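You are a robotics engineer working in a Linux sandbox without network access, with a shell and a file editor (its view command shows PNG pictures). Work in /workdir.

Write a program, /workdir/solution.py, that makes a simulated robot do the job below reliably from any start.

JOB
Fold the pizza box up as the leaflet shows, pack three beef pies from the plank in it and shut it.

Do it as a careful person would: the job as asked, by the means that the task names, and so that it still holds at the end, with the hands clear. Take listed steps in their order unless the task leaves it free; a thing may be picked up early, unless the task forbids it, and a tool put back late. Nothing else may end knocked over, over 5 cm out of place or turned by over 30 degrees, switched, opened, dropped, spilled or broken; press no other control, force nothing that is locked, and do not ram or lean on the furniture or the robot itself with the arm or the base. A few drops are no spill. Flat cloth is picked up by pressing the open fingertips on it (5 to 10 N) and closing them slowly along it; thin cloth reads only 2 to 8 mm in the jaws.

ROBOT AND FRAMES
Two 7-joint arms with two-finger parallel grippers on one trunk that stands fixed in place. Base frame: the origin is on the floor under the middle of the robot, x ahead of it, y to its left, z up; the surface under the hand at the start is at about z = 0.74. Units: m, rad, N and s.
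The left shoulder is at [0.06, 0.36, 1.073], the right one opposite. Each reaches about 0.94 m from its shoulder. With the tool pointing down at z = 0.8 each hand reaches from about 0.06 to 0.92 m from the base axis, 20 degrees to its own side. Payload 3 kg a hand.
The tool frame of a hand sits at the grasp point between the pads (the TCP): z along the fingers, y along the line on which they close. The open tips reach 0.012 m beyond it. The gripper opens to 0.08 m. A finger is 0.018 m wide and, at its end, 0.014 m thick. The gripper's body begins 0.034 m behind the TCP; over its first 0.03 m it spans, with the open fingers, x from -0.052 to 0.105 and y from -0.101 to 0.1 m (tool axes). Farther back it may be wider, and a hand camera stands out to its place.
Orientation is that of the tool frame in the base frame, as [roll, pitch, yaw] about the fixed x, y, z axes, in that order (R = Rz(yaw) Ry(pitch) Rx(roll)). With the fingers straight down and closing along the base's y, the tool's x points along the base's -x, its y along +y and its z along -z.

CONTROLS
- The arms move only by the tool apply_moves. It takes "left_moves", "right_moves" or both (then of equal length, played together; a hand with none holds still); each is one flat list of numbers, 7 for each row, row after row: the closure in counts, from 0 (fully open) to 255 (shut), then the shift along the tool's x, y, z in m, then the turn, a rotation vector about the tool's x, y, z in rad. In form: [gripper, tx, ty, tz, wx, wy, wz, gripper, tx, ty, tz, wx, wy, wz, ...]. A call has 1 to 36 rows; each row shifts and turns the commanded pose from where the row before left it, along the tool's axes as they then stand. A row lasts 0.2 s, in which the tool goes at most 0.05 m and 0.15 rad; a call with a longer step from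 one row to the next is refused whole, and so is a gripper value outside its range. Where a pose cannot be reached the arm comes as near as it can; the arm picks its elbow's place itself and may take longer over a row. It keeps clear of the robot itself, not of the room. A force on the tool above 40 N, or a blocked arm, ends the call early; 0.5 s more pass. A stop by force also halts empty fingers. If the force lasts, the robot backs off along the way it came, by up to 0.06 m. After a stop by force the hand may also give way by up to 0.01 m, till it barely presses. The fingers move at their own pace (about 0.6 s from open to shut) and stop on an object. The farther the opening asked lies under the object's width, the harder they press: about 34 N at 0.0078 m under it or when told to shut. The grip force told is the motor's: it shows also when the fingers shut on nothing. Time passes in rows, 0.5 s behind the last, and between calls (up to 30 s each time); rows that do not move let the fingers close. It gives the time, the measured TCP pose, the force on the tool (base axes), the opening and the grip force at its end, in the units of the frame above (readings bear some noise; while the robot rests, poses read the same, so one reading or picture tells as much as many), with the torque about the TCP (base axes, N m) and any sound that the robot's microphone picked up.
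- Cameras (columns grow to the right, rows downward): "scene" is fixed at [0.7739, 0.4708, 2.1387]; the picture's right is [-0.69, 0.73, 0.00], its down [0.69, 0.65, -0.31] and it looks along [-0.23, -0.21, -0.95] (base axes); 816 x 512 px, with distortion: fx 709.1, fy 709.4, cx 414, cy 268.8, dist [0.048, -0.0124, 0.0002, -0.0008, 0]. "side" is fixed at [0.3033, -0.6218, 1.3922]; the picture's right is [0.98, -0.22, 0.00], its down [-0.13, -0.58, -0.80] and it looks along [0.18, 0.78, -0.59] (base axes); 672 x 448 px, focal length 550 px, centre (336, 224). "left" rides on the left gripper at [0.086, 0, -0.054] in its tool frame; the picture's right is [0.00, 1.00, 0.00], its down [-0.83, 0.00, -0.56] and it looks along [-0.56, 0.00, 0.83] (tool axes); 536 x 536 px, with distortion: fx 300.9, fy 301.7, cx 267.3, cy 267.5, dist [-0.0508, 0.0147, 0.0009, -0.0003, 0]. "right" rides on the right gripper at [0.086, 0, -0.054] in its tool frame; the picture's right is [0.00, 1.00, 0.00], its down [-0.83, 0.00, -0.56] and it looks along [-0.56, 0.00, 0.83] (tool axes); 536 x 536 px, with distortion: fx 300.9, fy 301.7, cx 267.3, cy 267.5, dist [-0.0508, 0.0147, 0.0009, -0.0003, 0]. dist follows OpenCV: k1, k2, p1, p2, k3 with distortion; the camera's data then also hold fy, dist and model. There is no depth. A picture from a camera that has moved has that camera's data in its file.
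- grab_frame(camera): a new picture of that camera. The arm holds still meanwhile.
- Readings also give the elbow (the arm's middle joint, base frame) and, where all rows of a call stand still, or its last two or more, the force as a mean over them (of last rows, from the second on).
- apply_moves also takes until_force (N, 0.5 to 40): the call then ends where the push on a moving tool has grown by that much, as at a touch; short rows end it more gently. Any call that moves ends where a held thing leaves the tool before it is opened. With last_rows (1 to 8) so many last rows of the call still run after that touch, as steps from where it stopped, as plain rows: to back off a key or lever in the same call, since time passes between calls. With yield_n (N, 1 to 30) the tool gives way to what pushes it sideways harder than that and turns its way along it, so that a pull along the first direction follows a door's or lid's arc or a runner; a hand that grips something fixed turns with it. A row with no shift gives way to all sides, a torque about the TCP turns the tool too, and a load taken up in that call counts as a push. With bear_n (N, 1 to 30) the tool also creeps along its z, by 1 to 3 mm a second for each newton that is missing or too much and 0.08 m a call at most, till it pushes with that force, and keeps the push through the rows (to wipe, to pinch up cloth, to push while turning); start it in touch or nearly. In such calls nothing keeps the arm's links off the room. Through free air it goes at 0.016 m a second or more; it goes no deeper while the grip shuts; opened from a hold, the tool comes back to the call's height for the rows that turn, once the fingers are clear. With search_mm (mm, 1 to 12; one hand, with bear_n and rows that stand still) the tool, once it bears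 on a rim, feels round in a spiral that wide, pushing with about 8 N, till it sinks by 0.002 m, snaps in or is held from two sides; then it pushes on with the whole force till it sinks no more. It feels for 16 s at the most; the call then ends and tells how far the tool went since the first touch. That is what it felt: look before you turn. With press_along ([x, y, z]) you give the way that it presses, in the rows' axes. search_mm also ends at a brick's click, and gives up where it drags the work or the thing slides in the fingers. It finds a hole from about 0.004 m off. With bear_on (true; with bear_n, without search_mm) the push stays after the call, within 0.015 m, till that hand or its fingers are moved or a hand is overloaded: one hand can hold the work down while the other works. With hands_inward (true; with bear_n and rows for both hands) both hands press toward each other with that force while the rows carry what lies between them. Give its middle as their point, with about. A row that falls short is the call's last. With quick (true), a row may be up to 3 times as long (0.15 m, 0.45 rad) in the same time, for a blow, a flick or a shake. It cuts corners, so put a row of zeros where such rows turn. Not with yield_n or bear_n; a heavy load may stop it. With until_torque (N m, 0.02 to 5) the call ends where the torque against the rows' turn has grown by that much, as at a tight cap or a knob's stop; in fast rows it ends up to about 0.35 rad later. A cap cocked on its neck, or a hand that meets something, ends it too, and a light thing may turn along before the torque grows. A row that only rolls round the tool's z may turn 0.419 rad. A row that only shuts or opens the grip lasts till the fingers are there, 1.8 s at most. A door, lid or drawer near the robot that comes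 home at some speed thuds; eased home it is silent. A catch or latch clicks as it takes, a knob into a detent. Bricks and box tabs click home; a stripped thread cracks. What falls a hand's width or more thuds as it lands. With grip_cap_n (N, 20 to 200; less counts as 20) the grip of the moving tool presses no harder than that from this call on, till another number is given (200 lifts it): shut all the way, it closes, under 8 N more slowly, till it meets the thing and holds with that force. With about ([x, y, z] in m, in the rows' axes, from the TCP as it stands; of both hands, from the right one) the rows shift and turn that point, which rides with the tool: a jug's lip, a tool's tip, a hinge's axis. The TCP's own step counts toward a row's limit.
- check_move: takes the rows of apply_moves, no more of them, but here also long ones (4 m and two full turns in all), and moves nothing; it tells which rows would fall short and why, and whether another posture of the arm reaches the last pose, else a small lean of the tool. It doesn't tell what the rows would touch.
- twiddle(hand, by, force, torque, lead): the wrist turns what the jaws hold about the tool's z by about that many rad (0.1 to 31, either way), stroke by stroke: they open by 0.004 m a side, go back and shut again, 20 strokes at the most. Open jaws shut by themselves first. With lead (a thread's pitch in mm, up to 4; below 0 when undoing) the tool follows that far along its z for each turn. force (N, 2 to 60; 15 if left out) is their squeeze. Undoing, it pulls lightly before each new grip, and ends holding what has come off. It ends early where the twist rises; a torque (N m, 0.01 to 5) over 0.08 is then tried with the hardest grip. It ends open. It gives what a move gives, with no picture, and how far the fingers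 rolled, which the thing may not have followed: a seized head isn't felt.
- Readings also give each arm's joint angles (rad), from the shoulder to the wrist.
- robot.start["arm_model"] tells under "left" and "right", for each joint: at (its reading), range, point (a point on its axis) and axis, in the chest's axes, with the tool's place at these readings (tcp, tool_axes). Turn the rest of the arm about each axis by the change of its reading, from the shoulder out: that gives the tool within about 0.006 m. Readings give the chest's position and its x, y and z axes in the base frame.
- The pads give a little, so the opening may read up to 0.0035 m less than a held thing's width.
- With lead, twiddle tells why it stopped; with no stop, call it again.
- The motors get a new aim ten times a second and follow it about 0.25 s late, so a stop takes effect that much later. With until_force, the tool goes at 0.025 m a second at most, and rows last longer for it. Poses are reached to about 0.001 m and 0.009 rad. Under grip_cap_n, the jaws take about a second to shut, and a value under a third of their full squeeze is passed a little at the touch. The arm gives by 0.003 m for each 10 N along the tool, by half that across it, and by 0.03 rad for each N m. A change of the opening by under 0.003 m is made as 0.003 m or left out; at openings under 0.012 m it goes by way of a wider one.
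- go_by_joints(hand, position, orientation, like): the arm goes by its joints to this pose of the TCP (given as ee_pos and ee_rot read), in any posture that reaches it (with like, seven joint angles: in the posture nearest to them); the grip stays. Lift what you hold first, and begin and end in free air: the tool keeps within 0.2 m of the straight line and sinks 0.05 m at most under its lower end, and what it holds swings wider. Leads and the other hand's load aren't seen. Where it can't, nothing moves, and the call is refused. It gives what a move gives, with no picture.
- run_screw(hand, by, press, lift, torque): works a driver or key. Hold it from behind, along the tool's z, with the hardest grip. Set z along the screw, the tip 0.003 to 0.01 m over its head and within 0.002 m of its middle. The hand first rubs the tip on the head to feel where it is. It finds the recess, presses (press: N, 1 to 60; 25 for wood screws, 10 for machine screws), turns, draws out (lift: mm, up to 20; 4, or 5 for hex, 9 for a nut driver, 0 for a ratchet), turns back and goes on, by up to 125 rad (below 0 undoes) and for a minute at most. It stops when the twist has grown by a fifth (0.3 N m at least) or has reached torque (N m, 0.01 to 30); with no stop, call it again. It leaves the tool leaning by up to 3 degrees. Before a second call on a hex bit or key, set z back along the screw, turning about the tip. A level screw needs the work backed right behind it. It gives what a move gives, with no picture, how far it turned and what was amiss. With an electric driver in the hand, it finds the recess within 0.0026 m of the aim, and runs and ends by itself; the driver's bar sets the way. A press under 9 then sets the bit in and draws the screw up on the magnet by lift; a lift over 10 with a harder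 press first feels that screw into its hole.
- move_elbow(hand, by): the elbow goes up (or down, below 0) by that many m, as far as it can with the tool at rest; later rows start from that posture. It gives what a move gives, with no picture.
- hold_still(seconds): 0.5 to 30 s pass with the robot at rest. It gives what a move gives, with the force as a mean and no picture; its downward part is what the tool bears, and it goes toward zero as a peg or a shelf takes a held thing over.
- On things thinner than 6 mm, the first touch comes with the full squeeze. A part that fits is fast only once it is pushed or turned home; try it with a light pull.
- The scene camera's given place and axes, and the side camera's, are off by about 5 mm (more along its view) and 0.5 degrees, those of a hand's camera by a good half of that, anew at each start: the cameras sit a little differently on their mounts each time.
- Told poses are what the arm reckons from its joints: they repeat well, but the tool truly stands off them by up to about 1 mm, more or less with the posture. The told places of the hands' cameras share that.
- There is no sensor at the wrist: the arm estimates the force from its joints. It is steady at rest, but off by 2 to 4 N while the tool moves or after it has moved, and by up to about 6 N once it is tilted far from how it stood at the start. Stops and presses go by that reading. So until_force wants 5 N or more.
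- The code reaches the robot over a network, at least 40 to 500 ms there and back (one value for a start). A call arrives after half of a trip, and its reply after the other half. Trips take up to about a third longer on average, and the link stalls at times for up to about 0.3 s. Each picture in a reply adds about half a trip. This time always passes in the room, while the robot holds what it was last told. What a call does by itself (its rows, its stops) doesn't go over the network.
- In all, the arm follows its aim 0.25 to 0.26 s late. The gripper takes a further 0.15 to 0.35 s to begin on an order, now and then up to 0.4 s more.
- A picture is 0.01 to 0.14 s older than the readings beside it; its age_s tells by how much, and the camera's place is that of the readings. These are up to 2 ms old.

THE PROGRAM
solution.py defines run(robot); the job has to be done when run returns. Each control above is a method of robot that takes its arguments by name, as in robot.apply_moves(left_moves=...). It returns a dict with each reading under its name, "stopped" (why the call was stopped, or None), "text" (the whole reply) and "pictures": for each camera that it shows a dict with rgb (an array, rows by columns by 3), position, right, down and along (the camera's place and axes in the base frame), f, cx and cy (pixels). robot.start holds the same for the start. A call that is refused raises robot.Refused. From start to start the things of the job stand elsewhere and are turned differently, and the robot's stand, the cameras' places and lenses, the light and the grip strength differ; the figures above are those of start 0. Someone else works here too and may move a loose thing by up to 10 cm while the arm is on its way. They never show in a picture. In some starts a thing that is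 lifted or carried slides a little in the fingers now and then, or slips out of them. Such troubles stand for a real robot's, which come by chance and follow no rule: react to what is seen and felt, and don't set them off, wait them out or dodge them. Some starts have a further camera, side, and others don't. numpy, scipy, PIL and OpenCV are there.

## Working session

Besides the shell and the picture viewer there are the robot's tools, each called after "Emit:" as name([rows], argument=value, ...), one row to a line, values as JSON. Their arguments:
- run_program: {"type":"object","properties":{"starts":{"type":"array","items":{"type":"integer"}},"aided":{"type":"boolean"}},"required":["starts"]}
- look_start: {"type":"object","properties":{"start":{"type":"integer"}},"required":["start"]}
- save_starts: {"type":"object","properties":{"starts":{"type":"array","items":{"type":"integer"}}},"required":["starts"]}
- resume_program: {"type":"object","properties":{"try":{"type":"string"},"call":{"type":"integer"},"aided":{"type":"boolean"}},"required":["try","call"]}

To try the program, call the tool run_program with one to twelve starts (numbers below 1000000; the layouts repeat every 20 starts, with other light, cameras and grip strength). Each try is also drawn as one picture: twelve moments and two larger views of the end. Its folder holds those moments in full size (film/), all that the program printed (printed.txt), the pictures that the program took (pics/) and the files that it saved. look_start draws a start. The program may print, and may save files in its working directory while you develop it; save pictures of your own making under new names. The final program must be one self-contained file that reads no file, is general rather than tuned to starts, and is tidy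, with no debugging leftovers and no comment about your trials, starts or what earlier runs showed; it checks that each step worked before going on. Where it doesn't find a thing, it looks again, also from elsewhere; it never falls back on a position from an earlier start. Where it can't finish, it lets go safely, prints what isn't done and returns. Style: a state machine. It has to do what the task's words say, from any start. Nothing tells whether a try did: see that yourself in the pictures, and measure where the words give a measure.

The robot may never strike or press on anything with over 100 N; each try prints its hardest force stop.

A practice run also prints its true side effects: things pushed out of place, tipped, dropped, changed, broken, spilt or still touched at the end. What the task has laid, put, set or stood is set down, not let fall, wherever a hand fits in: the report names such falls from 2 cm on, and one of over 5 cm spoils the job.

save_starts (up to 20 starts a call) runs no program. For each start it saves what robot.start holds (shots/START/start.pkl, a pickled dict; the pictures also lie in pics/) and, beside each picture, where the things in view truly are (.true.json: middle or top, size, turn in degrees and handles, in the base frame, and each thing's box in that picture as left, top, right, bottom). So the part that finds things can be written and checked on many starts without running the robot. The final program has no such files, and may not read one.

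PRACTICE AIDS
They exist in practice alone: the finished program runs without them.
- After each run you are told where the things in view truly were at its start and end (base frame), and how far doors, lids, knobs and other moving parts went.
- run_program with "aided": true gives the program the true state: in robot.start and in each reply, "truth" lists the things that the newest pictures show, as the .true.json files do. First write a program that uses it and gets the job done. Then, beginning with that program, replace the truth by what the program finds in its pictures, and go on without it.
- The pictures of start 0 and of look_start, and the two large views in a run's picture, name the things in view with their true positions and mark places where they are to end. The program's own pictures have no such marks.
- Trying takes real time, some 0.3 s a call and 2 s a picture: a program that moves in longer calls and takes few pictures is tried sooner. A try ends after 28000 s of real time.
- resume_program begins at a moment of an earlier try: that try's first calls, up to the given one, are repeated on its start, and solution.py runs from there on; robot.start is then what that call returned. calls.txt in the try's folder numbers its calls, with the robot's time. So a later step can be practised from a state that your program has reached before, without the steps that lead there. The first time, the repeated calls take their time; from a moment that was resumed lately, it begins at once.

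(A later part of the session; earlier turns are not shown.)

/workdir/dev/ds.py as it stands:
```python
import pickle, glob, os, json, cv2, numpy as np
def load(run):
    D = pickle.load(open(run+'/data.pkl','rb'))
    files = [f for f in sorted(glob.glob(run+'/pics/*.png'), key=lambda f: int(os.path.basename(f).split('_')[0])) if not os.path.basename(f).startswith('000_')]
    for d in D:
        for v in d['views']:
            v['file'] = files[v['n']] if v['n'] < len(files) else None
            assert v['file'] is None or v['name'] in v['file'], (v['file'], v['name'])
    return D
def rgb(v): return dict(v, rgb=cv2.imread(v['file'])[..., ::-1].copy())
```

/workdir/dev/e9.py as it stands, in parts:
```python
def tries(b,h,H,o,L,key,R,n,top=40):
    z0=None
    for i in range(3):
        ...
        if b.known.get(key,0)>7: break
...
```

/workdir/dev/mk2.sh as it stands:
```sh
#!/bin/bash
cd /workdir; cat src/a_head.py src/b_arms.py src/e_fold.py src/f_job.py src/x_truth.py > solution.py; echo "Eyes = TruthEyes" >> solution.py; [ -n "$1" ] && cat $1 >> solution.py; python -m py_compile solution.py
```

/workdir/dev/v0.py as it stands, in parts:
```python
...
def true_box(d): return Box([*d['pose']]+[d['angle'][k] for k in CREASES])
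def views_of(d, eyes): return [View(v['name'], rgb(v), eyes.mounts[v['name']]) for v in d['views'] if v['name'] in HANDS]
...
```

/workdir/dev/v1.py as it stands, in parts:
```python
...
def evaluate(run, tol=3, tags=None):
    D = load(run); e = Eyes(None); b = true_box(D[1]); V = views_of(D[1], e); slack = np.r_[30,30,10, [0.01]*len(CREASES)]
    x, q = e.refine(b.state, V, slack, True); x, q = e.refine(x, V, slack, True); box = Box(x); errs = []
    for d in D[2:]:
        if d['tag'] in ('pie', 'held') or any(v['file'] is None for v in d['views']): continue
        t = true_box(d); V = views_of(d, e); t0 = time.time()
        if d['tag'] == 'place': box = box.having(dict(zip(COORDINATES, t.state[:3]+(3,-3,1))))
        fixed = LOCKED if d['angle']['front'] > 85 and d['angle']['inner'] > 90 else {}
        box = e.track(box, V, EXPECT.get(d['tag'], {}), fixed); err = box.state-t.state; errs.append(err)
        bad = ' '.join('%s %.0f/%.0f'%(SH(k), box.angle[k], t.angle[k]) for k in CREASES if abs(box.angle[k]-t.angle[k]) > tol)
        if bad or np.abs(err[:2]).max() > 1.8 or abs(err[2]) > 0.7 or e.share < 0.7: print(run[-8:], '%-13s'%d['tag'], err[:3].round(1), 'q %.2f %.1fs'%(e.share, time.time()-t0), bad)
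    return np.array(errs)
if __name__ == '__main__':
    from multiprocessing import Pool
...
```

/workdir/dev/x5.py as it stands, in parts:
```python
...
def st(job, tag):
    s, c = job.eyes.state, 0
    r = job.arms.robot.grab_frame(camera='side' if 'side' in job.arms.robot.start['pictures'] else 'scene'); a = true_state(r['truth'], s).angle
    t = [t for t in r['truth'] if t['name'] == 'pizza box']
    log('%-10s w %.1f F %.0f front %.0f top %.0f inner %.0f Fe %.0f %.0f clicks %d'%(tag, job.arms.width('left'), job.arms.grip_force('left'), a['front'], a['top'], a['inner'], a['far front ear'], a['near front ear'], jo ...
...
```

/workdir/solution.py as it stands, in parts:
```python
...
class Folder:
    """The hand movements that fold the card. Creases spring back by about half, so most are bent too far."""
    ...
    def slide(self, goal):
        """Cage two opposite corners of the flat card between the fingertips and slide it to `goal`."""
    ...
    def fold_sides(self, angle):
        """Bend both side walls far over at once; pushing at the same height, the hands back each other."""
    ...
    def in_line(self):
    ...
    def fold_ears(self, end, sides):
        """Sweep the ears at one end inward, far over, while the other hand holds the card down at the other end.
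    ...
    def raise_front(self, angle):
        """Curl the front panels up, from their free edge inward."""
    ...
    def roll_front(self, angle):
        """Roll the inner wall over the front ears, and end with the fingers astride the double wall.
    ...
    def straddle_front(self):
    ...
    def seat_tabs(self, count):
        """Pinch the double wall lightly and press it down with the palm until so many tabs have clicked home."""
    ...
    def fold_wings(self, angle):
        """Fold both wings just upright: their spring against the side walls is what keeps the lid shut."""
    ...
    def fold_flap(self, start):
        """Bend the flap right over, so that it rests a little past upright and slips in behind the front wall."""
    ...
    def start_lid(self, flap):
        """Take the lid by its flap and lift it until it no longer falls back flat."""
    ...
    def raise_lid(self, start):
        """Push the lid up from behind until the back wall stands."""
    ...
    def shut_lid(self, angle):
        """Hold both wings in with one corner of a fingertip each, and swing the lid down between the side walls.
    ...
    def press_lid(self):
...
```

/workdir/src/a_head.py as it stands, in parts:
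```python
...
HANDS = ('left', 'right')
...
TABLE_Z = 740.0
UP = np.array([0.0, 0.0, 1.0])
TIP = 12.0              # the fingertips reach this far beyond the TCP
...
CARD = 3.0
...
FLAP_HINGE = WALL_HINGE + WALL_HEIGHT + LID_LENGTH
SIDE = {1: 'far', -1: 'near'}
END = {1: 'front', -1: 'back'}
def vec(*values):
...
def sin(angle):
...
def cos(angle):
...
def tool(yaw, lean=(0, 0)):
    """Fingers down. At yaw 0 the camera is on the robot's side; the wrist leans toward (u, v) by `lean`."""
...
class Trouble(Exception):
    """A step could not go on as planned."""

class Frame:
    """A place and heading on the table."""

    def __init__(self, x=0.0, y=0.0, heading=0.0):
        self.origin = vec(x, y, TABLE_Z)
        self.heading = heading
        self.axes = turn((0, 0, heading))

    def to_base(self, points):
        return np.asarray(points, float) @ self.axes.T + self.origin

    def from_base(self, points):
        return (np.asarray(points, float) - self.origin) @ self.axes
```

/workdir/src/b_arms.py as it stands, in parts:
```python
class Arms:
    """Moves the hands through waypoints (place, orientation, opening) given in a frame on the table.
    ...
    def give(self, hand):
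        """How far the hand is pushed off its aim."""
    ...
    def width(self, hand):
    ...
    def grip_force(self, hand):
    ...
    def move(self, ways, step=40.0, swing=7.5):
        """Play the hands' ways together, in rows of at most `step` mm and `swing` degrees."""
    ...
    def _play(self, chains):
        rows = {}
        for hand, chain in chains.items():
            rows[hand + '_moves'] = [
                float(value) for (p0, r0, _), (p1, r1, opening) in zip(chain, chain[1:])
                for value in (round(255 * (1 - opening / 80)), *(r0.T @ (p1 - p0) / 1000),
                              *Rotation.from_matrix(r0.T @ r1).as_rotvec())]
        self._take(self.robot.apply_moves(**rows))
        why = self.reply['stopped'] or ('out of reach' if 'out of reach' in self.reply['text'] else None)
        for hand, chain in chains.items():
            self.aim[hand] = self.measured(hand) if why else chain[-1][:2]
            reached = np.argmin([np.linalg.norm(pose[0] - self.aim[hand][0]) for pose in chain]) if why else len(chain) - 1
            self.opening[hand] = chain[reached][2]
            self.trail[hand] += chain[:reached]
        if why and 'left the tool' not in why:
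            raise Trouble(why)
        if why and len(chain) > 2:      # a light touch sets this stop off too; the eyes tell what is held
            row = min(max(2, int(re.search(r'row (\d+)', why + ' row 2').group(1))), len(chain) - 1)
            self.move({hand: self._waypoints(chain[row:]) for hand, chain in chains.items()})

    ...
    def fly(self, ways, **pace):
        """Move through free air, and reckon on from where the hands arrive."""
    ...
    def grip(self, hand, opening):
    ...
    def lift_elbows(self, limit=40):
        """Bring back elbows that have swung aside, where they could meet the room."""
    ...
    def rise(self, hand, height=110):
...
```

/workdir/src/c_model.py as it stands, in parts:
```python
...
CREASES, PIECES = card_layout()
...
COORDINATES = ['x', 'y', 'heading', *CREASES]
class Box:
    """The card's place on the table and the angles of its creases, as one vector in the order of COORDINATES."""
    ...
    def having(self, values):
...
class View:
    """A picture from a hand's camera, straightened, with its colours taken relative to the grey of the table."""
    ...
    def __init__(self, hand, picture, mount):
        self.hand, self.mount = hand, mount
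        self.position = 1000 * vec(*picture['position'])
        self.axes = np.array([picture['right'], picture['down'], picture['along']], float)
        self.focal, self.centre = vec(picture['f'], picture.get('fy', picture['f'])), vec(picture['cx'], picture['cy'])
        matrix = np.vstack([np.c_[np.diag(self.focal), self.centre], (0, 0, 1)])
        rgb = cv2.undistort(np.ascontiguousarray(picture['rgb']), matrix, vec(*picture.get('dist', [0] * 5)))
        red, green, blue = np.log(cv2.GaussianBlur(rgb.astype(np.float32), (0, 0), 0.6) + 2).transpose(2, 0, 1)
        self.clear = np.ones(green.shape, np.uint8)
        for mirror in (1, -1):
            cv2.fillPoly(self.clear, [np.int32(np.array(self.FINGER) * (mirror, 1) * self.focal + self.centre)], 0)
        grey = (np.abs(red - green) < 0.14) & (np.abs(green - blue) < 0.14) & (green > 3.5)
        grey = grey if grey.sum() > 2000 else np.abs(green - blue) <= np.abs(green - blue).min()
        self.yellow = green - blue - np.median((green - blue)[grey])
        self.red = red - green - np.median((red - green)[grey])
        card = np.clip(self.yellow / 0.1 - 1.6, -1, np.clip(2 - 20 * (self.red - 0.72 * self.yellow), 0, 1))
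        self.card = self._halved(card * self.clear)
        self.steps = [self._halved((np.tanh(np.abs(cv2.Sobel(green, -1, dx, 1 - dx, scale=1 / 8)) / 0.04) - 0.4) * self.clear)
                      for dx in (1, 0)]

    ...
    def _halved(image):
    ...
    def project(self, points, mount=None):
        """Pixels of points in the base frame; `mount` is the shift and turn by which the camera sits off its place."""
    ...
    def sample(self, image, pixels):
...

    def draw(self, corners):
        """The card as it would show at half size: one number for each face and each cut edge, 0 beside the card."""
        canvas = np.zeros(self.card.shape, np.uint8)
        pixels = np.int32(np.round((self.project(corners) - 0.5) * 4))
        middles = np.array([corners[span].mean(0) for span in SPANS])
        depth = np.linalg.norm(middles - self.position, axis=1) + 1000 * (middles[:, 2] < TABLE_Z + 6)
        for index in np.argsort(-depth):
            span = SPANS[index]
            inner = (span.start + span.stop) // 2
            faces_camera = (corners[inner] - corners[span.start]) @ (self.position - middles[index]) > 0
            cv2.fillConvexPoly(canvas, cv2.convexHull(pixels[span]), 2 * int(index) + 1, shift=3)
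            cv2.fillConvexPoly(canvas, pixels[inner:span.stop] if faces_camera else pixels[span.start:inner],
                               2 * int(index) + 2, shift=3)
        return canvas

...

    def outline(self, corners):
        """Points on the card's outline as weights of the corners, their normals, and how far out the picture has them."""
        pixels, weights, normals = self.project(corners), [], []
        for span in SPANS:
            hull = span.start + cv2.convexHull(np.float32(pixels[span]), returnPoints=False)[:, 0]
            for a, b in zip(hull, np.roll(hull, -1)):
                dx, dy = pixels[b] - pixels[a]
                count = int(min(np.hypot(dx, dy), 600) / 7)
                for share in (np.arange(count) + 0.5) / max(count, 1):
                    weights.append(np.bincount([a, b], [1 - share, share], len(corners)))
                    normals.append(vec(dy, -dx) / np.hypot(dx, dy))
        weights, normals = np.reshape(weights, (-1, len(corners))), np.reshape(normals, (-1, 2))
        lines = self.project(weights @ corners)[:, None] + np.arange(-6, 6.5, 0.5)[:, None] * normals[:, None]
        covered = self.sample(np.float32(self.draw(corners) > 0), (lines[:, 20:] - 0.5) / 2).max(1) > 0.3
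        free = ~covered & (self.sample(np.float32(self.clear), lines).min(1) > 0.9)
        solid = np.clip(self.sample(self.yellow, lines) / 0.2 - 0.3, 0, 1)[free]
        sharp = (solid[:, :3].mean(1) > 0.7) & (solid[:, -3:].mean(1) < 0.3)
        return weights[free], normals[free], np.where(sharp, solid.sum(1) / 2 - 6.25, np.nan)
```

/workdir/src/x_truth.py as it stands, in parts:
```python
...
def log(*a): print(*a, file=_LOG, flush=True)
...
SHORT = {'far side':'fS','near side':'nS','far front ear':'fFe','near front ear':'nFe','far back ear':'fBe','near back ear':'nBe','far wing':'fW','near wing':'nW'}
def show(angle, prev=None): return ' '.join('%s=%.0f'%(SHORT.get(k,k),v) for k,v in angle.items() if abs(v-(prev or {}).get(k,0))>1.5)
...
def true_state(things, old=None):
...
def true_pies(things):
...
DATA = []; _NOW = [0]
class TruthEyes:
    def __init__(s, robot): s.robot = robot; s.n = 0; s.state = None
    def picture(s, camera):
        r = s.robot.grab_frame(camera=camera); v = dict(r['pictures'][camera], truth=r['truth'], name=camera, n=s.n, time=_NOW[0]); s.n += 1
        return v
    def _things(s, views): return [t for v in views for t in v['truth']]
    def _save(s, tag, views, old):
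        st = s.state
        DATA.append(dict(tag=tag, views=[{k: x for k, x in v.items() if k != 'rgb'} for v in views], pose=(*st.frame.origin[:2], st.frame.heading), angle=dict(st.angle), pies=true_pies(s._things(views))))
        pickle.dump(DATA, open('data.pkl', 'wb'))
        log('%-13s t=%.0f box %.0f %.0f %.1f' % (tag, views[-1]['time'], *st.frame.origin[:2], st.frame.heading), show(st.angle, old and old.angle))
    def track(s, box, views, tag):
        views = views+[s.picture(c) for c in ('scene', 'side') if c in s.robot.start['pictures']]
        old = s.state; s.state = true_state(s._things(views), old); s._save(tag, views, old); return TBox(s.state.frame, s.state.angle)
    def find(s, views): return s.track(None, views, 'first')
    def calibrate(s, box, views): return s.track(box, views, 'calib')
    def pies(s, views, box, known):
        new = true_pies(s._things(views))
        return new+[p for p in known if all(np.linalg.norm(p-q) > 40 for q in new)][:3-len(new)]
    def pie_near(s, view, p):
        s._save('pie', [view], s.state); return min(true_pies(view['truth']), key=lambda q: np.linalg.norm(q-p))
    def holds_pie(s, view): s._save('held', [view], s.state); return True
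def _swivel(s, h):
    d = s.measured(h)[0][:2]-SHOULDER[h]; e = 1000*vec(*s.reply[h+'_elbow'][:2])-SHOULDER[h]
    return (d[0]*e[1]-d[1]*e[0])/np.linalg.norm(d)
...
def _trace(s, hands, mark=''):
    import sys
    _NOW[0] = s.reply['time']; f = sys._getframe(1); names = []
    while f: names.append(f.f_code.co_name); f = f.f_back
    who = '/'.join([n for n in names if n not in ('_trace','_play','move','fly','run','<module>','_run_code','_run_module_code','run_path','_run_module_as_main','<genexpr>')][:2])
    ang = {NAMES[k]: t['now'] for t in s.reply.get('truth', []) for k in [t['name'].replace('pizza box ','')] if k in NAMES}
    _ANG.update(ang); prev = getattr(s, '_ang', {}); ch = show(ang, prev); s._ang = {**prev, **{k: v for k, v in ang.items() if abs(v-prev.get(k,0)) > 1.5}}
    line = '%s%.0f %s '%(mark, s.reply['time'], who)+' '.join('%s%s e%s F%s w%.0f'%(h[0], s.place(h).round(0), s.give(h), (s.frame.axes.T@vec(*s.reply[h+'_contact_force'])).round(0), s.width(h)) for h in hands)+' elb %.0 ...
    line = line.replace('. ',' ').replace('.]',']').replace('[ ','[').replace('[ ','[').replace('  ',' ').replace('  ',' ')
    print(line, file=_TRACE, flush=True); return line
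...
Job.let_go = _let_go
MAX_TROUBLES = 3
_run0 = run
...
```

```bash
cd /workdir; cat > src/d_eyes.py <<'EOF'
class Eyes:
    """Finds the card and the pies in the pictures of the hands' cameras."""

    SHIFTS = ({'x': 1}, {'y': 1}, {'heading': 0.3}, {'heading': 0.3, 'x': -1})
    COUPLED = ({'front': 1, 'top': -1}, {'front': 1, 'inner': -2}, {'top': 1, 'inner': -1}, {'back': 1, 'lid': -1.2})

    def __init__(self, robot):
        self.robot = robot
        self.mounts = {hand: np.zeros(6) for hand in HANDS}

    def picture(self, hand):
        return View(hand, self.robot.grab_frame(camera=hand)['pictures'][hand], self.mounts[hand])

    @staticmethod
    def likeness(state, views):
        corners = Box(state).corners()
        if corners[:, 2].min() < TABLE_Z - 2.5 or state[3:].min() < -6:
            return -np.inf
        return sum(view.likeness(corners) for view in views)

    @staticmethod
    def climb(score, state, moves, sizes):
        """Try the moves in ever smaller steps, and keep those that raise the score."""
        ways = [vec(*[move.get(name, 0) for name in COORDINATES]) for move in moves]
        best = score(state)
        for size in sizes:
            for _ in range(6):
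                before = best
                for step in [sign * size * way for way in ways for sign in (1, -1)]:
                    trial = score(state + step)
                    if trial > best:
                        best, state = trial, state + step
                if best == before:
                    break
        return state

    @staticmethod
    def refine(state, views, slack, mount_slack, groups):
        """Least squares on the card's outline. Views of one group share a correction to their camera's mount.

        Gives the state, the corrections and the share of the outline that fits.
        """
        count = len(state)
        prior = np.r_[state, np.zeros(6 * (max(groups) + 1))]
        slack = np.r_[slack, np.tile(np.repeat(mount_slack, 3), max(groups) + 1)]

        def mounts(values):
            return [view.mount + values[count + 6 * group:][:6] for view, group in zip(views, groups)]

        def reach(values):
            corners = Box(values[:count]).corners()
            return np.concatenate([(view.project(weights @ corners, mount) * normals).sum(1)
                                   for view, mount, (weights, normals, _) in zip(views, mounts(values), outlines)])

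        values = prior
        for scale in (4, 3, 2, 1, 0.7, 0.7):
            outlines = [view.outline(Box(values[:count]).corners(), mount) for view, mount in zip(views, mounts(values))]
            misses = np.concatenate([outline[2] for outline in outlines])
            here, seen = reach(values), np.isfinite(misses)
            slopes = np.array([reach(values + 0.05 * unit) - here for unit in np.eye(len(values))]).T[seen] / 0.05
            weighted = slopes.T / (1 + (misses[seen] / scale) ** 2)
            values = values + np.linalg.solve(weighted @ slopes + np.diag(slack ** -2),
                                              weighted @ misses[seen] + (prior - values) / slack ** 2)
        return values[:count], values[count:].reshape(-1, 6), np.sum(np.abs(misses[seen]) < 1.5) / max(len(misses), 60)

    def calibrate(self, box, views):
        """Learn how the cameras sit on their mounts from many views of the flat card."""
        state, corrections, share = self.refine(box.state, views, np.r_[30, 30, 10, [0.01] * len(CREASES)], (5, 0.4),
                                                [HANDS.index(view.hand) for view in views])
        if share < 0.7:
            raise Trouble('the views of the card do not agree')
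        for hand, correction in zip(HANDS, corrections):
            self.mounts[hand] += correction
        return Box(state)

    def track(self, box, views, expected, fixed):
        """Follow the card after a step that usually leaves the `expected` angles; the `fixed` ones are known."""
        box = box.having(fixed)
        usual = box.having({**expected, **fixed})
        loose = [name for name in CREASES if name not in fixed]
        worked = [name for name in loose if name in expected]
        rate, cap = np.array([(0, 0)] * 3 + [(2, 40) if name in worked else (25, 250) for name in CREASES]).T

        def score(state):
            return self.likeness(state, views) - np.minimum(rate * np.abs(state - usual.state), cap).sum()

        state = max((self.climb(score, start.state, self.SHIFTS, (24, 8, 3)) for start in [box] + [usual] * bool(worked)), key=score)
        for name in worked + loose:
            state = max([state] + [Box(state).having({name: angle}).state for angle in range(0, 126, 5)], key=score)
        bends = [{name: 1} for name in loose] + [move for move in self.COUPLED if set(move) <= set(worked)]
        state = self.climb(score, state, bends + list(self.SHIFTS), (8, 4, 2))
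        slack = [4 if name in worked else 2 if name in loose and angle else 0.01 for name, angle in Box(state).angle.items()]
        state, _, self.share = self.refine(state, views, np.r_[20, 20, 5, slack], (0.7, 0.1), range(len(views)))
        return Box(np.r_[state[:3], np.round(state[3:], 1)])
EOF
python - <<'EOF'
def sub(path, old, new):
    s = open(path).read(); assert s.count(old) == 1, (path, old[:60], s.count(old)); open(path, 'w').write(s.replace(old, new))
M='/workdir/src/c_model.py'
sub(M, "self.card = self._halved(card * self.clear)", "self.card = self._halved(cv2.dilate(card, None) * self.clear)       # drawings come out a pixel too wide")
sub(M, "def draw(self, corners):", "def draw(self, corners, mount=None):")
sub(M, "np.round((self.project(corners) - 0.5) * 4)", "np.round((self.project(corners, mount) - 0.5) * 4)")
sub(M, "def outline(self, corners):", "def outline(self, corners, mount):")
sub(M, "self.project(corners), [], []", "self.project(corners, mount), [], []")
sub(M, "self.project(weights @ corners)[:, None]", "self.project(weights @ corners, mount)[:, None]")
sub(M, "self.draw(corners) > 0)", "self.draw(corners, mount) > 0)")
V='/workdir/dev/v1.py'
sub(V, "x, q = e.refine(b.state, V, slack, True); x, q = e.refine(x, V, slack, True); box = Box(x); errs = []", "box = e.calibrate(b, V); errs = []")
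sub(V, "tol=3", "tol=4.5")
EOF
time OMP_NUM_THREADS=1 python dev/v1.py runs/074_start?
```

```text
4_start0 shut          [-0.1  0.  -0.2] q 0.96 1.0s top 80/75 inner 99/104 nw 42/77
4_start0 shut          [  31.2 -209.4   80.1] q 0.18 1.2s top 80/75 inner 99/104 back 79/1 lid 68/11 flap 75/98 fw 87/59 nw 67/43
4_start0 lid_up        [  8.7 -19.6  93.1] q 0.21 1.2s top 80/75 inner 99/104 back 99/1 lid 36/11 flap 23/98 fw 40/59 nw 67/43
4_start4 lid_off_table [ 0.9  0.3 -0.2] q 0.98 0.6s flap 104/99
4_start4 lid_up        [ 0.9  0.7 -0.3] q 1.00 0.5s flap 104/99
4_start4 shut          [ 1.2 -0.3 -0.2] q 0.96 0.6s fbe 86/91
4_start4 press         [ 1.4  0.4 -0.3] q 0.96 0.5s fbe 85/91 nbe 85/90
4_start2 roll          [ 1.5  1.8 -0.2] q 0.98 0.5s nw 5/0
4_start3 front         [ 0.5 -0.1 -0.2] q 0.99 1.0s nfe 96/91
4_start3 roll          [ 0.2 -0.3 -0.2] q 0.99 1.0s ffe 95/88 nfe 96/88
4_start3 roll          [ 0.3  0.6 -0.3] q 0.99 1.1s nfe 96/91
4_start3 roll          [ 0.3  0.3 -0.3] q 0.98 0.9s nfe 96/91
4_start5 front_ears    [-0.6  0.6  0.1] q 0.98 0.7s nfe 95/90
4_start5 roll          [-0.5  0.3  0. ] q 0.98 1.0s nfe 95/88
4_start5 roll          [-0.1  0.7  0. ] q 0.98 1.2s nfe 95/87
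4_start7 roll          [ 0.4 -0.  -0.1] q 0.99 0.9s top 53/48 inner 55/60 nfe 96/88
4_start7 roll          [0.  0.2 0. ] q 0.99 1.0s nfe 96/90
92 median abs x 0.3 y 0.4 heading 0.1 front 0.1 top 0.6 inner 0.5 back 0.1 lid 0.0 flap 0.9 fs 0.3 fw 1.3 ffe 0.3 fbe 0.4 ns 0.5 nw 1.7 nfe 0.4 nbe 0.9
real	0m43.082s
user	1m17.898s
sys	0m0.322s
```

```bash
cd /workdir; cat > /tmp/t.py <<'EOF'
exec(open('/workdir/dev/v0.py').read())
ims = []
for run, i, k in ((4,0,0),(4,15,0),(4,16,0),(4,23,0),(0,None,0),(6,0,0)):
    D = load('runs/074_start%d'%run); e = Eyes(None)
    if i is None: i = max(j for j,d in enumerate(D) if d['tag']=='pack')
    v = views_of(D[i], e)[k]
    ims.append(cv2.resize(np.vstack([cv2.applyColorMap(np.uint8(np.clip(m,0,1)*255), cv2.COLORMAP_TURBO)[:460] for m in (v.yellow/0.8, (v.red)/0.6)]), None, fx=.55, fy=.55, interpolation=cv2.INTER_AREA))
cv2.imwrite('/tmp/m.png', np.hstack(ims))
EOF
python /tmp/t.py
```

```text
(no output)
```

View /tmp/m.png

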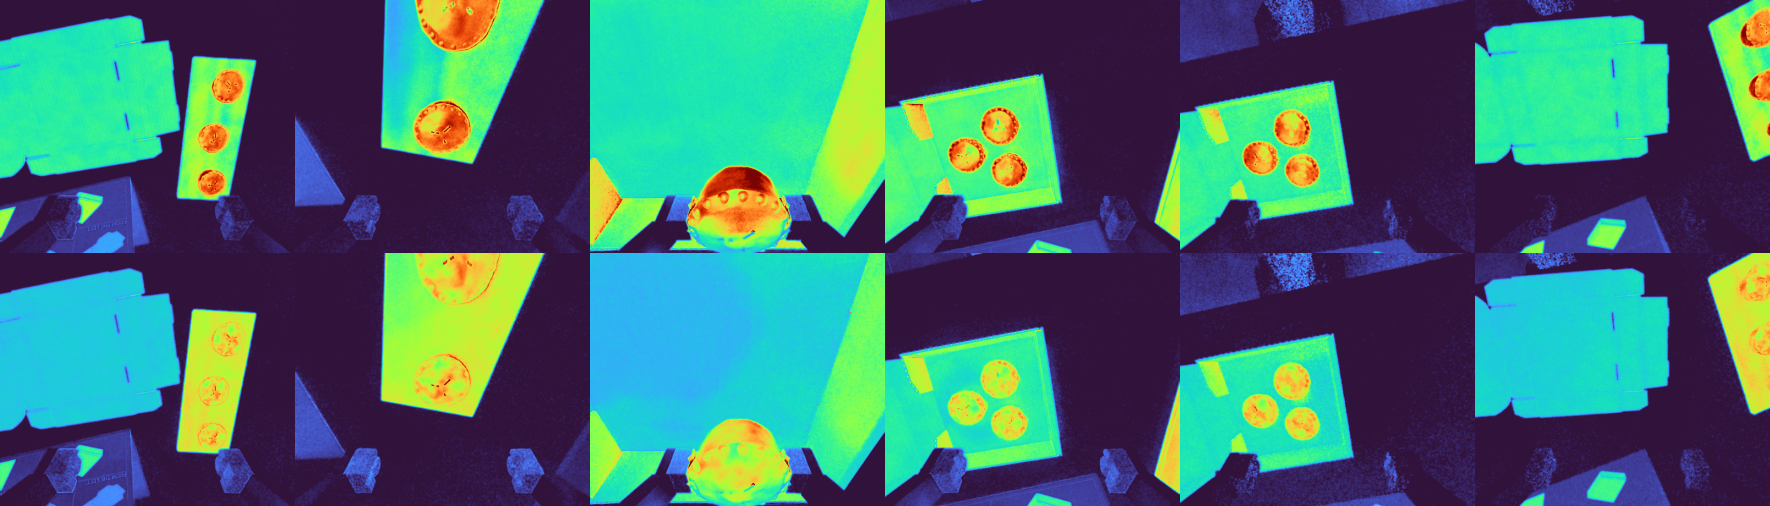

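```bash
cd /workdir; python - <<'EOF'
def sub(path, old, new):
    s = open(path).read(); assert s.count(old) == 1, (path, old[:60], s.count(old)); open(path, 'w').write(s.replace(old, new))
D='src/d_eyes.py'
sub(D, """        state, _, self.share = self.refine(state, views, np.r_[20, 20, 5, slack], (0.7, 0.1), range(len(views)))
        return Box(np.r_[state[:3], np.round(state[3:], 1)])
""", """        state, _, share = self.refine(state, views, np.r_[20, 20, 5, slack], (0.7, 0.1), range(len(views)))
        return Box(np.r_[state[:3], np.round(state[3:], 1)]) if share > 0.75 else None

    def search(self, shape, views):
        \"\"\"Look all over the table for a card that is folded like `shape`.\"\"\"
        score = partial(self.likeness, views=views)
        places = sorted((np.r_[x, y, heading, shape.state[3:]] for x in range(250, 800, 50) for y in range(-350, 450, 50)
                         for heading in range(-180, 180, 20)), key=score, reverse=True)
        fits = []
        while places and len(fits) < 8:
            state = self.climb(score, places[0], self.SHIFTS, (24, 10, 4))
            state, _, share = self.refine(state, views, np.r_[30, 30, 10, [0.01] * len(CREASES)], (5, 0.4), range(len(views)))
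            fits.append((share * score(state), share, state))
            places = [place for place in places[1:] if np.abs((place - state)[:3] / (80, 80, 25)).max() > 1]
        _, share, state = max(fits, key=lambda fit: fit[0])
        return Box(state) if share > 0.55 else None

    @staticmethod
    def pies(views, known):
        \"\"\"The middles of the pies in view, with those of the `known` ones that are out of view.\"\"\"
        def near(point, others):
            return any(np.linalg.norm((point - other)[:2]) < 45 for other in others)

        cell, corner = 2.0, vec(150, -450, 0)
        grid = corner + np.dstack([*np.mgrid[:380, :620] * cell, np.full((380, 620), TABLE_Z + 29)])
        radius = cell * np.hypot(*np.mgrid[-19:20, -19:20])
        disc, ring = np.float32((radius < 26) * np.maximum(radius, 12)), np.float32((radius > 31) & (radius < 38))
        sums = np.zeros((3,) + grid.shape[:2], np.float32)
        for view in views:
            pixels = view.project(grid)
            yellow, clear = view.sample(view.yellow, pixels), view.sample(np.float32(view.clear), pixels)
            sums += np.array([np.clip((yellow - 0.42) / 0.14, 0, 1), yellow > 0.15, np.ones_like(yellow)]) * clear
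        seen = np.minimum(sums[2], 1)

        def mean(image, kernel):
            return cv2.filter2D(image / np.maximum(sums[2], 1), -1, kernel) / np.maximum(cv2.filter2D(seen, -1, kernel), 1)

        in_view = cv2.filter2D(seen, -1, disc / disc.sum())
        score, raised = (mean(sums[0], disc) - mean(sums[0], ring)) * (in_view > 0.7), mean(sums[1], ring) > 0.35
        found = []
        while score.max() > 0.5:
            peak = np.unravel_index(score.argmax(), score.shape)
            around = np.linalg.norm(grid - grid[peak], axis=2) < 45
            middle = grid[around & (score > 0.9 * score[peak])].mean(0)
            found.append(vec(*middle[:2], TABLE_Z + PIE_HEIGHT / 2 + PLANK * raised[peak]))
            score[around] = 0
        cells = [tuple(np.clip((pie - corner)[:2] / cell, 0, np.subtract(seen.shape, 1)).astype(int)) for pie in known]
        return found + [pie for pie, at in zip(known, cells) if in_view[at] < 0.9 and not near(pie, found)]

    @staticmethod
    def holds_pie(view, place):
        \"\"\"Whether a pie shows where the fingers hold it.\"\"\"
        pixels = view.project(place + 8 * np.mgrid[-1:2, -1:2, :1].reshape(3, -1).T)
        return np.median(view.sample(view.yellow, pixels[None])) > 0.48
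""")
sub('src/a_head.py', "SIDE = {", "PIE_HEIGHT, PLANK = 28.0, 12.0\nSIDE = {")
EOF
cat > dev/v2.py <<'EOF'
exec(open('/workdir/dev/v0.py').read())
def ev(run):
    D = load(run); e = Eyes(None); t0 = time.time(); b = true_box(D[0]); out = []
    f = e.search(Box(np.zeros(len(COORDINATES))), views_of(D[0], e)); out.append('%s search %s %.0fs'%(run[-8:], f and (f.state-b.state)[:3], time.time()-t0))
    box = e.calibrate(f, views_of(D[1], e)); out[-1] += ' calib %s'%(box.state-b.state)[:3]; errs = []; allp = []
    for d in D[1:]:
        if any(v['file'] is None for v in d['views']): continue
        V = views_of(d, e); P = e.pies(V, []); T = np.array(d['pies']).reshape(-1,3)
        if d['tag'] == 'held':
            v = d['views'][0]; ax = np.array([v['right'], v['down'], v['along']]); tcp = 1000*np.array(v['position'])+ax.T@(0, .086*830-.054*560, .086*560+.054*830)
            out.append('   held %s %.2f'%(e.holds_pie(V[0], tcp), np.median(V[0].sample(V[0].yellow, V[0].project(tcp+8*np.mgrid[-1:2,-1:2,:1].reshape(3,-1).T)[None])))); continue
        E = [min((p-t for t in T), key=np.linalg.norm, default=vec(99,99,99)) for p in P]
        if d['tag'] in ('calib','pie','pack') or any(np.abs(x[:2]).max() > 8 for x in E): out.append('   %-10s %d/%d '%(d['tag'], len(P), len(T))+' '.join(str(x.round(0)) for x in E))
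    return '\n'.join(out)
if __name__ == '__main__':
    from multiprocessing import Pool
    cv2.setNumThreads(1); print('\n'.join(Pool(2).map(ev, sys.argv[1:], 1)).replace('. ',' '))
EOF
time OMP_NUM_THREADS=1 python dev/v2.py runs/074_start?
```

```text
4_start0 search [ 0.72 -2.52 -0.07] 5s calib [-0.13 -1.09  0.01]
   calib      2/3 [ -2 -15   0.] [ 1 -1  0.]
   find       1/3 [-25 -13   0.]
   feel       1/3 [-27 -13   0.]
   pie        2/3 [-0  2  0.] [2 1 0.]
   held True 0.53
   pack       1/3 [-1 -0  9.]
   pie        2/3 [3 1 0.] [0 3 0.]
   held True 0.57
   pack       2/3 [-1 -0  9.] [0 0 9.]
   pie        1/3 [1 1 0.]
   held True 0.58
   pack       3/3 [-1  0  9.] [-0  1  9.] [-2 -2  9.]
   shut       1/3 [ -2 -21   9.]
4_start1 search [-1.09 -0.04 -0.15] 5s calib [ 0.5  -0.04 -0.12]
   calib      3/3 [ 1 -6  0.] [ 0 -3  0.] [2 0 0.]
   find       1/3 [-2 -9  0.]
4_start2 search [-2.02 -0.06 -0.08] 6s calib [ 0.34  1.01 -0.07]
   calib      0/3 
4_start3 search [ 0.19 -0.69 -0.1 ] 6s calib [ 0.35  0.31 -0.16]
   calib      3/3 [ 1 -0  0.] [ 1 -1  0.] [ 2 -0  0.]
   find       2/3 [-1 -7  0.] [-12   4   0.]
   feel       2/3 [-1 -7  0.] [-12   7   0.]
4_start4 search [0.13 1.32 0.12] 5s calib [ 0.48 -0.05 -0.36]
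   calib      3/3 [2 0 0.] [ 2 -1  0.] [-2 -3  0.]
   find       2/3 [  0 -14   0.] [ 2 -1  0.]
   feel       2/3 [  1 -14   0.] [ 3 -0  0.]
   pie        2/3 [1 1 0.] [11  3  0.]
   held True 0.60
   pack       1/3 [-1 -1  9.]
   pie        2/3 [5 3 0.] [3 2 0.]
   held True 0.62
   pack       2/3 [-1 -1  9.] [ 1 -2  9.]
   pie        1/3 [2 2 0.]
   held True 0.57
   pack       3/3 [-2 -1  9.] [ 1 -1  9.] [-1 -2  9.]
4_start5 search [-2    1.09  0.03] 5s calib [-0.53  0.61  0.11]
   calib      3/3 [1 2 0.] [-0  1  0.] [-1  2  0.]
4_start6 search [ 0.27 -2.22  0  ] 5s calib [-0.54 -1.22  0.54]
   calib      2/3 [ -2 -11   0.] [ -1 -10   0.]
4_start7 search [0.01 0.63 0.02] 6s calib [-0.02 -0.53  0.04]
   calib      3/3 [0 0 0.] [-1 -7  0.] [1 1 0.]
   place      1/3 [ -2 -19   0.]
   sides      1/3 [ -1 -17   0.]
   back_ears  1/3 [ -2 -21   0.]
   front_ears 1/3 [ -2 -19   0.]
   front      1/3 [ -2 -19   0.]
   roll       1/3 [ -2 -21   0.]
   roll       1/3 [ -1 -13   0.]
real	0m33.407s
user	1m1.881s
sys	0m0.688s
```

```bash
cd /workdir; python - <<'EOF'
def sub(path, old, new):
    s = open(path).read(); assert s.count(old) == 1, (path, old[:60], s.count(old)); open(path, 'w').write(s.replace(old, new))
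D='src/d_eyes.py'
s = open(D).read(); s = s[:s.index("\n    @staticmethod\n    def holds_pie")]; open(D,'w').write(s)
sub(D, "(in_view > 0.7)", "(in_view > 0.8)"); sub(D, "TABLE_Z + 29", "TABLE_Z + 31"); sub(D, "in_view[at] < 0.9", "in_view[at] < 0.98")
EOF
cat > src/f_job.py <<'EOF'
def both(name, angle):
    return {f'{side} {name}': angle for side in SIDE.values()}


class Job:
    """The state machine. Every state acts, then looks; what is seen decides which state comes next."""

    STEPS = {'find': 'finding the box', 'place': 'sliding the card within reach', 'sides': 'folding the side walls',
             'back_ears': 'folding the back ears', 'front_ears': 'folding the front ears',
             'front': 'raising the front wall', 'roll': 'rolling the front wall over', 'tabs': 'seating the tabs',
             'wings': 'folding the wings', 'flap': 'folding the flap', 'lid_off_table': 'lifting the lid',
             'lid_up': 'raising the back wall', 'find_pies': 'finding the pies', 'pack': 'packing the pies',
             'shut': 'shutting the lid', 'press': 'pressing the lid home'}
    TRIES = {'pack': 10, 'find_pies': 10, 'find': 8}
    SPRUNG_BACK = {'front': 53, 'top': 52, 'inner': 56}
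    USUAL = {'sides': both('side', 78), 'back_ears': both('back ear', 91), 'front_ears': both('front ear', 91),
             'front': {'front': 37, 'top': 3, 'inner': 34}, 'roll': SPRUNG_BACK, 'tabs': SPRUNG_BACK,
             'wings': both('wing', 44), 'flap': {'flap': 102}, 'lid_off_table': {'back': 12, 'lid': -2},
             'lid_up': {'back': 34, 'lid': 7}, 'shut': {'back': 90, 'lid': 75, **both('wing', 87)},
             'press': {'lid': 89}}      # the angles at which a step tends to leave the creases that it works on
    LOCKED = {'front': 89.6, 'top': 80.5, 'inner': 99, **both('side', 88.7), **both('front ear', 89.6)}
    SURVEYS = ((480, 40), (600, 120), (440, -120), (600, -120))
    PIE_SURVEYS = ((90, 360, 260, 0), (150, 380, 300, 50), (-20, 220, 260, 0), (230, 250, 260, 0))
    SLOTS = ((36, 24, 0), (-36, 24, 0), (0, -38, -90))      # u, v and the hand's yaw for each pie

    def __init__(self, robot):
        self.arms, self.eyes = Arms(robot), Eyes(robot)
        self.folder = Folder(self.arms)
        self.mishaps = Trouble, robot.Refused
        self.tries = dict.fromkeys(self.STEPS, 0)
        self.box = Box(np.zeros(len(COORDINATES)))
        self.usual = {}
        self.calibrated = False
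        self.work_x = None
        self.clicks_before_roll = None
        self.pies = []

    def run(self):
        state = 'find'
        while state != 'done':
            if self.tries[state] >= self.TRIES.get(state, 5):
                print(f'Not finished: {self.STEPS[state]} did not succeed, and the steps after it are not done.')
                return
            self.tries[state] += 1
            self.usual = self.USUAL.get(state, self.usual)
            self.attempt(state, getattr(self, state))
            state = self.next_state() if self.calibrated and self.attempt(state, self.look) else 'find'
        print('The box is folded, packed and shut.')

    def attempt(self, state, action):
        try:
            action()
            return True
        except self.mishaps as mishap:
            print(f'While {self.STEPS[state]}: {mishap}')
            self.let_go()
            return False

    def let_go(self):
        arms = self.arms
        away = [self.folder.fall_out] if self.folder.in_line() else [partial(arms.rise, hand, 150) for hand in HANDS]
        for step in [arms.back_out] + away:
            try:
                step()
            except self.mishaps as mishap:
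                print(f'While letting go: {mishap}')

    def next_state(self):
        angle = self.box.angle

        def all_over(least, ending):
            return all(value >= least for name, value in angle.items() if name.endswith(ending))

        if self.loose_tabs():
            if angle['front'] > 82 and self.clicks_before_roll is not None:
                return 'tabs'
            if max(angle['far side'], angle['near side']) < 10 and not self.in_place():
                return 'place'
            if not all_over(60 if all_over(40, 'back ear') else 68, 'side'):
                return 'sides'
            if not all_over(80, 'back ear'):
                return 'back_ears'
            if not all_over(80, 'front ear'):
                return 'front_ears'
            return 'front' if angle['front'] < 28 else 'roll'
        if angle['lid'] > 65 and angle['back'] > 80 and all_over(70, 'wing'):
            return 'done' if angle['lid'] > 86.5 else 'press'
        if angle['back'] + angle['lid'] < 5.5:
            return 'wings' if not all_over(33, 'wing') else 'flap' if angle['flap'] < 92 else 'lid_off_table'
        if angle['back'] < 26:
            return 'lid_up'
        return 'shut' if len(self.packed()) >= 3 else 'pack' if self.loose_pies() else 'find_pies'

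    def view(self, left, right):
        """Pictures from both hands, each at (u, v, height, yaw), tipped so that its camera looks well down."""
        arms, ways = self.arms, {}
        for hand, (u, v, height, yaw) in zip(HANDS, (left, right)):
            here = arms.aimed(hand)[0]
            ways[hand] = [(vec(*here[:2], max(height - 50, here[2])),),
                          (vec(u, v, height), tool(yaw, (20 * cos(yaw), 20 * sin(yaw))), 80)]
        try:
            arms.fly(ways)
        except OutOfReach:
            pass        # a picture from nearly there serves as well
        arms.lift_elbows()
        return [self.eyes.picture(hand) for hand in HANDS]

    def take_box(self, box):
        self.box, self.arms.frame = box, box.frame

    def look(self):
        """Bring what is known of the box and the pies up to date; if the box has shifted, look again from over it."""
        for _ in range(3):
            angle = {**self.box.angle, **self.usual}
            right = (0, -130, 220, 10) if angle['lid'] > 60 else (20, -230, 280, 10) if angle['back'] > 25 else (0, -230, 200, 10)
            views = self.view((0, 70, 200, -10), right)
            box = self.eyes.track(self.box, views, self.usual, {} if self.loose_tabs() else self.LOCKED)
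            if box is None:
                raise Trouble('the box is not to be seen')
            shift = np.abs((box.state - self.box.state)[:3] * (1, 1, 4)).max()
            self.take_box(box)
            if shift < 25:
                break
        self.usual = {}
        if box.angle['back'] + box.angle['lid'] < 75:
            self.pies = self.eyes.pies(views[:1], self.pies)

    def find(self):
        """Search from high up, each time from somewhere else; the first views of the card also gauge the cameras."""
        self.arms.frame = Frame(*self.SURVEYS[(self.tries['find'] - 1) // 2 % len(self.SURVEYS)], 0)
        views = self.view((50, 160, 280, -10), (50, -160, 280, 10))
        box = self.eyes.search(self.box.having(self.usual), views) or self.eyes.search(self.box, views)
        if box is None:
            raise Trouble('the box is not in view')
        self.take_box(box)
        if not self.calibrated:
            for left, right in (((20, 60, 200, -10), (20, -230, 200, 10)), ((20, 40, 190, -90), (20, -300, 190, -60)),
                                ((40, 120, 180, 50), (20, -220, 190, 90))):
                views += self.view(left, right)
            self.take_box(self.eyes.calibrate(self.box, views))
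            self.calibrated = True
            self.pies = self.eyes.pies(views, [])

    def work_place(self):
        """Square to the robot, as near as the table allows, and clear of the pies' plank."""
        x = self.work_x or 435
        y = min([-20] + [pie[1] - 300 for pie in self.pies if abs(pie[0] - x) < 150])
        return Frame(x, max(y, -50), 0)

    def in_place(self):
        here, goal = self.box.frame, self.work_place()
        return self.work_x and np.abs(here.origin - goal.origin).max() < 12 and abs(here.heading) < 3

    def table_reaches(self, x):
        """Feel with a fingertip, beside the card, whether the table's top reaches to x."""
        arms = self.arms
        spots = [vec(x, y, TABLE_Z) for y in (0, 50, -50, 100, -100, 150, -150, -200, -250, -300)]
        free = [spot for spot, (u, v, _) in zip(spots, self.box.frame.from_base(spots)) if abs(u) > 165 or not -390 < v < 225]
        if not free:
            return True
        arms.frame = Frame(x, free[0][1], 0)
        hand, other, away = ('left', 'right', -300) if free[0][1] >= 0 else ('right', 'left', 300)
        try:
            arms.fly({hand: (vec(0, 0, 120), tool(0), 0), other: (vec(130, away, 200), tool(0))})
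            arms.fly({hand: [(vec(0, 0, TIP + 10),), (vec(0, 0, TIP + 4),)]})
            arms.move({hand: [(vec(0, 0, TIP - 4),)] * 2}, step=1)
            found = arms.give(hand)[2] > 2
            arms.rise(hand, 60)
        finally:
            arms.frame = self.box.frame
        return found

    def place(self):
        """Slide the flat card to where both arms can work on it."""
        if self.work_x is None:
            found_x = self.box.frame.origin[0]
            self.work_x = next((x for x in np.arange(np.clip(found_x + 20, 405, 435), 560, 30)
                                if x > found_x - 45 or self.table_reaches(x - 115)), 560)
            self.look()
        goal = self.work_place()
        self.folder.slide(goal)
        self.take_box(self.box.having({'x': goal.origin[0], 'y': goal.origin[1], 'heading': goal.heading}))

    def sides(self):
        self.folder.fold_sides(self.box.angle)

    def ears(self, end):
        self.folder.fold_ears(end, [s for s in SIDE if self.box.angle[f'{SIDE[s]} {END[end]} ear'] < 80])

    def back_ears(self):
        self.ears(-1)

    def front_ears(self):
        self.ears(1)

    def front(self):
        self.folder.raise_front(self.box.angle)

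    def roll(self):
        self.clicks_before_roll = self.arms.clicks
        self.folder.roll_front(self.box.angle)
        self.folder.seat_tabs(self.loose_tabs())

    def tabs(self):
        self.folder.straddle_front()
        self.folder.seat_tabs(self.loose_tabs())

    def loose_tabs(self):
        return 2 if self.clicks_before_roll is None else max(0, 2 - (self.arms.clicks - self.clicks_before_roll))

    def wings(self):
        self.folder.fold_wings(self.box.angle)

    def flap(self):
        self.folder.fold_flap(self.box.angle['flap'])

    def lid_off_table(self):
        self.folder.start_lid(self.box.angle['flap'])

    def lid_up(self):
        self.folder.raise_lid(self.box.angle['back'] + self.box.angle['lid'])

    def packed(self):
        return [pie for pie in map(self.box.frame.from_base, self.pies) if np.abs(pie[:2]).max() < 75]

    def loose_pies(self):
        return [pie for pie in map(self.box.frame.from_base, self.pies) if np.abs(pie[:2]).max() > 110]

    def find_pies(self):
        spot = self.PIE_SURVEYS[(self.tries['find_pies'] - 1) % len(self.PIE_SURVEYS)]
        self.pies = self.eyes.pies(self.view(spot, (20, -230, 280, 10))[:1], self.pies)

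    def hover_over_pie(self):
        """Bring the open fingers over the nearest loose pie, following it if it has been moved."""
        arms, pie = self.arms, min(self.loose_pies(), key=lambda p: p[1])
        for _ in range(4):
            gaps = [p - pie for p in self.loose_pies() if 30 < np.linalg.norm(p - pie) < 130]
            yaw = min((0, -30, 30, -60, 60, -90),
                      key=lambda a: max([0.5] + [abs(tool(a)[:, 1] @ gap) / np.linalg.norm(gap) for gap in gaps]))
            arms.fly({'left': [(vec(*arms.aimed('left')[0][:2], 160),), (vec(*pie[:2], 130), tool(yaw), 76)]})
            arms.lift_elbows()
            self.pies = self.eyes.pies([self.eyes.picture('left')], self.pies)
            if not self.loose_pies():
                break
            aimed, pie = pie, min(self.loose_pies(), key=lambda p: np.linalg.norm(p - pie))
            if np.linalg.norm((pie - aimed)[:2]) < 20:
                return pie
        raise Trouble('the pie is no longer there')

    def pack(self):
        arms, frame = self.arms, self.box.frame
        u, v, yaw = max(self.SLOTS, key=lambda slot: min([56] + [np.linalg.norm(p[:2] - slot[:2]) for p in self.packed()]))
        pie = self.hover_over_pie()
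        hold = vec(*pie[:2], pie[2] + 4)
        arms.fly({'left': [(vec(*pie[:2], 90),), (hold + 24 * UP,)]})
        arms.move({'left': (hold,)}, step=10)
        if arms.give('left')[2] > 2.5:
            raise Trouble('a finger came down on the pie')
        arms.grip('left', 50)
        gate = vec(u, v) + (pie[:2] - (u, v)) * min(1, 185 / np.linalg.norm(pie[:2] - (u, v)))
        try:
            if arms.grip_force('left') < 2:
                raise Trouble('the fingers did not meet the pie')
            arms.move({'left': [(hold + 10 * UP,), (vec(*pie[:2], 65),), (vec(*gate, 65), tool(yaw)), (vec(*gate, 77),),
                                (vec(u, v, 77),), (vec(u, v, 32),), (vec(u, v, 26),), (vec(u, v, CARD + 18),)]}, step=30)
        except Trouble:
            if arms.grip_force('left') > 2:
                arms.fly({'left': [(vec(*arms.aimed('left')[0][:2], 82),), (vec(*pie[:2], 82),), (hold + 8 * UP,), (hold,)]}, step=25)
                arms.grip('left', 70)
            raise
        self.pies = [p for p in self.pies if np.linalg.norm(p - frame.to_base(pie)) > 40]
        arms.grip('left', 64)
        arms.rise('left', 120)

    def shut(self):
        self.folder.shut_lid(self.box.angle)

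    def press(self):
        self.folder.press_lid()


def run(robot):
    Job(robot).run()
EOF
python - <<'EOF'
def sub(path, old, new):
    s = open(path).read(); assert s.count(old) == 1, (path, old[:60], s.count(old)); open(path, 'w').write(s.replace(old, new))
sub('/workdir/src/a_head.py', "class Frame:", 'class OutOfReach(Trouble):\n    """An arm came only near its aim."""\n\n\nclass Frame:')
sub('/workdir/src/b_arms.py', "            raise Trouble(why)\n", "            raise Trouble(why) if self.reply['stopped'] else OutOfReach(why)\n")
# dev wrapper: real eyes, logged against the truth
s = open('/workdir/src/x_truth.py').read()
a = s.index('class TruthEyes'); b = s.index('def _swivel')
s = s[:a] + '''_Eyes = Eyes; _STEP = ['']
class Eyes(_Eyes):
    n = 0; state = None
    def picture(s, hand):
        r = s.robot.grab_frame(camera=hand); p = r['pictures'][hand]; v = View(hand, p, s.mounts[hand])
        v.raw = dict({k: x for k, x in p.items() if k != 'rgb'}, truth=r.get('truth', []), name=hand, n=s.n); s.n += 1
        return v
    def note(s, tag, views, box, **more):
        things = [t for v in views for t in v.raw['truth']]; old = getattr(s, 'seen', None); line = '%-13s t=%.0f '%(tag, _NOW[0])
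        line += 'box %.0f %.0f %.1f '%tuple(box.state[:3])+show(box.angle, old and old.angle) if box else 'NOT SEEN'
        d = dict(tag=tag, views=[v.raw for v in views], seen=box and box.state, mounts={h: m.copy() for h, m in s.mounts.items()}, **more)
        if things:
            st = s.state = true_state(things, s.state)
            if st.frame: d.update(pose=(*st.frame.origin[:2], st.frame.heading), angle=dict(st.angle), pies=true_pies(things))
            if box and st.frame:
                e = box.state[:3]-d['pose']; bad = ['%s=%.0f'%(SHORT.get(k,k), a) for k, a in st.angle.items() if abs(a-box.angle[k]) > (2 if k == 'lid' else 9 if 'ear' in k else 5.5)]
                if bad or np.abs(e*(1,1,3)).max() > 2.2: line += ' !TRUE %s '%e+' '.join(bad)
        s.seen = box or old; DATA.append(d); pickle.dump(DATA, open('data.pkl', 'wb')); log(line)
    def track(s, box, views, usual, fixed):
        new = _Eyes.track(s, box, views, usual, fixed); s.note(_STEP[0], views, new, before=box.state, usual=usual, fixed=fixed); return new
    def calibrate(s, box, views):
        new = _Eyes.calibrate(s, box, views); s.note('calib', views, new); return new
    def search(s, shape, views):
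        new = _Eyes.search(s, shape, views)
        if new is None or _NOW[0] > 15: s.note('search', views, new, before=shape.state)
        return new
    def pies(s, views, known):
        out = _Eyes.pies(views, known); T = true_pies([t for v in views for t in v.raw['truth']])
        if _STEP[0] in ('pack', 'find_pies'): print('   pies', *[p.round(0) for p in out], 'true', *T, file=_TRACE)
        return out
_attempt = Job.attempt
def _att(s, state, action):
    _STEP[0] = state; return _attempt(s, state, action)
Job.attempt = _att
''' + s[b:]
s = s.replace("F%s w%.0f'%(", "F%s w%.0f g%.0f'%(").replace(", s.width(h)) for h in hands)", ", s.width(h), s.grip_force(h)) for h in hands)").replace('MAX_TROUBLES = 3', 'MAX_TROUBLES = 6')
open('/workdir/src/x_truth.py','w').write(s)
EOF
cat > dev/mk2.sh <<'EOF'
#!/bin/bash
# dev build: the program plus logs; "final" builds the program alone
cd /workdir; python - "$1" <<'PY'
import sys
parts = [open('src/%s.py' % n).read().strip('\n') for n in 'a_head b_arms c_model d_eyes e_fold f_job'.split()]
if sys.argv[1] != 'final': parts += [open('src/x_truth.py').read()] + ([open(sys.argv[1]).read()] if sys.argv[1] else [])
open('solution.py', 'w').write('\n\n\n'.join(parts) + '\n')
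PY
python -m py_compile solution.py
EOF
dev/mk2.sh
```

```text
(no output)
```

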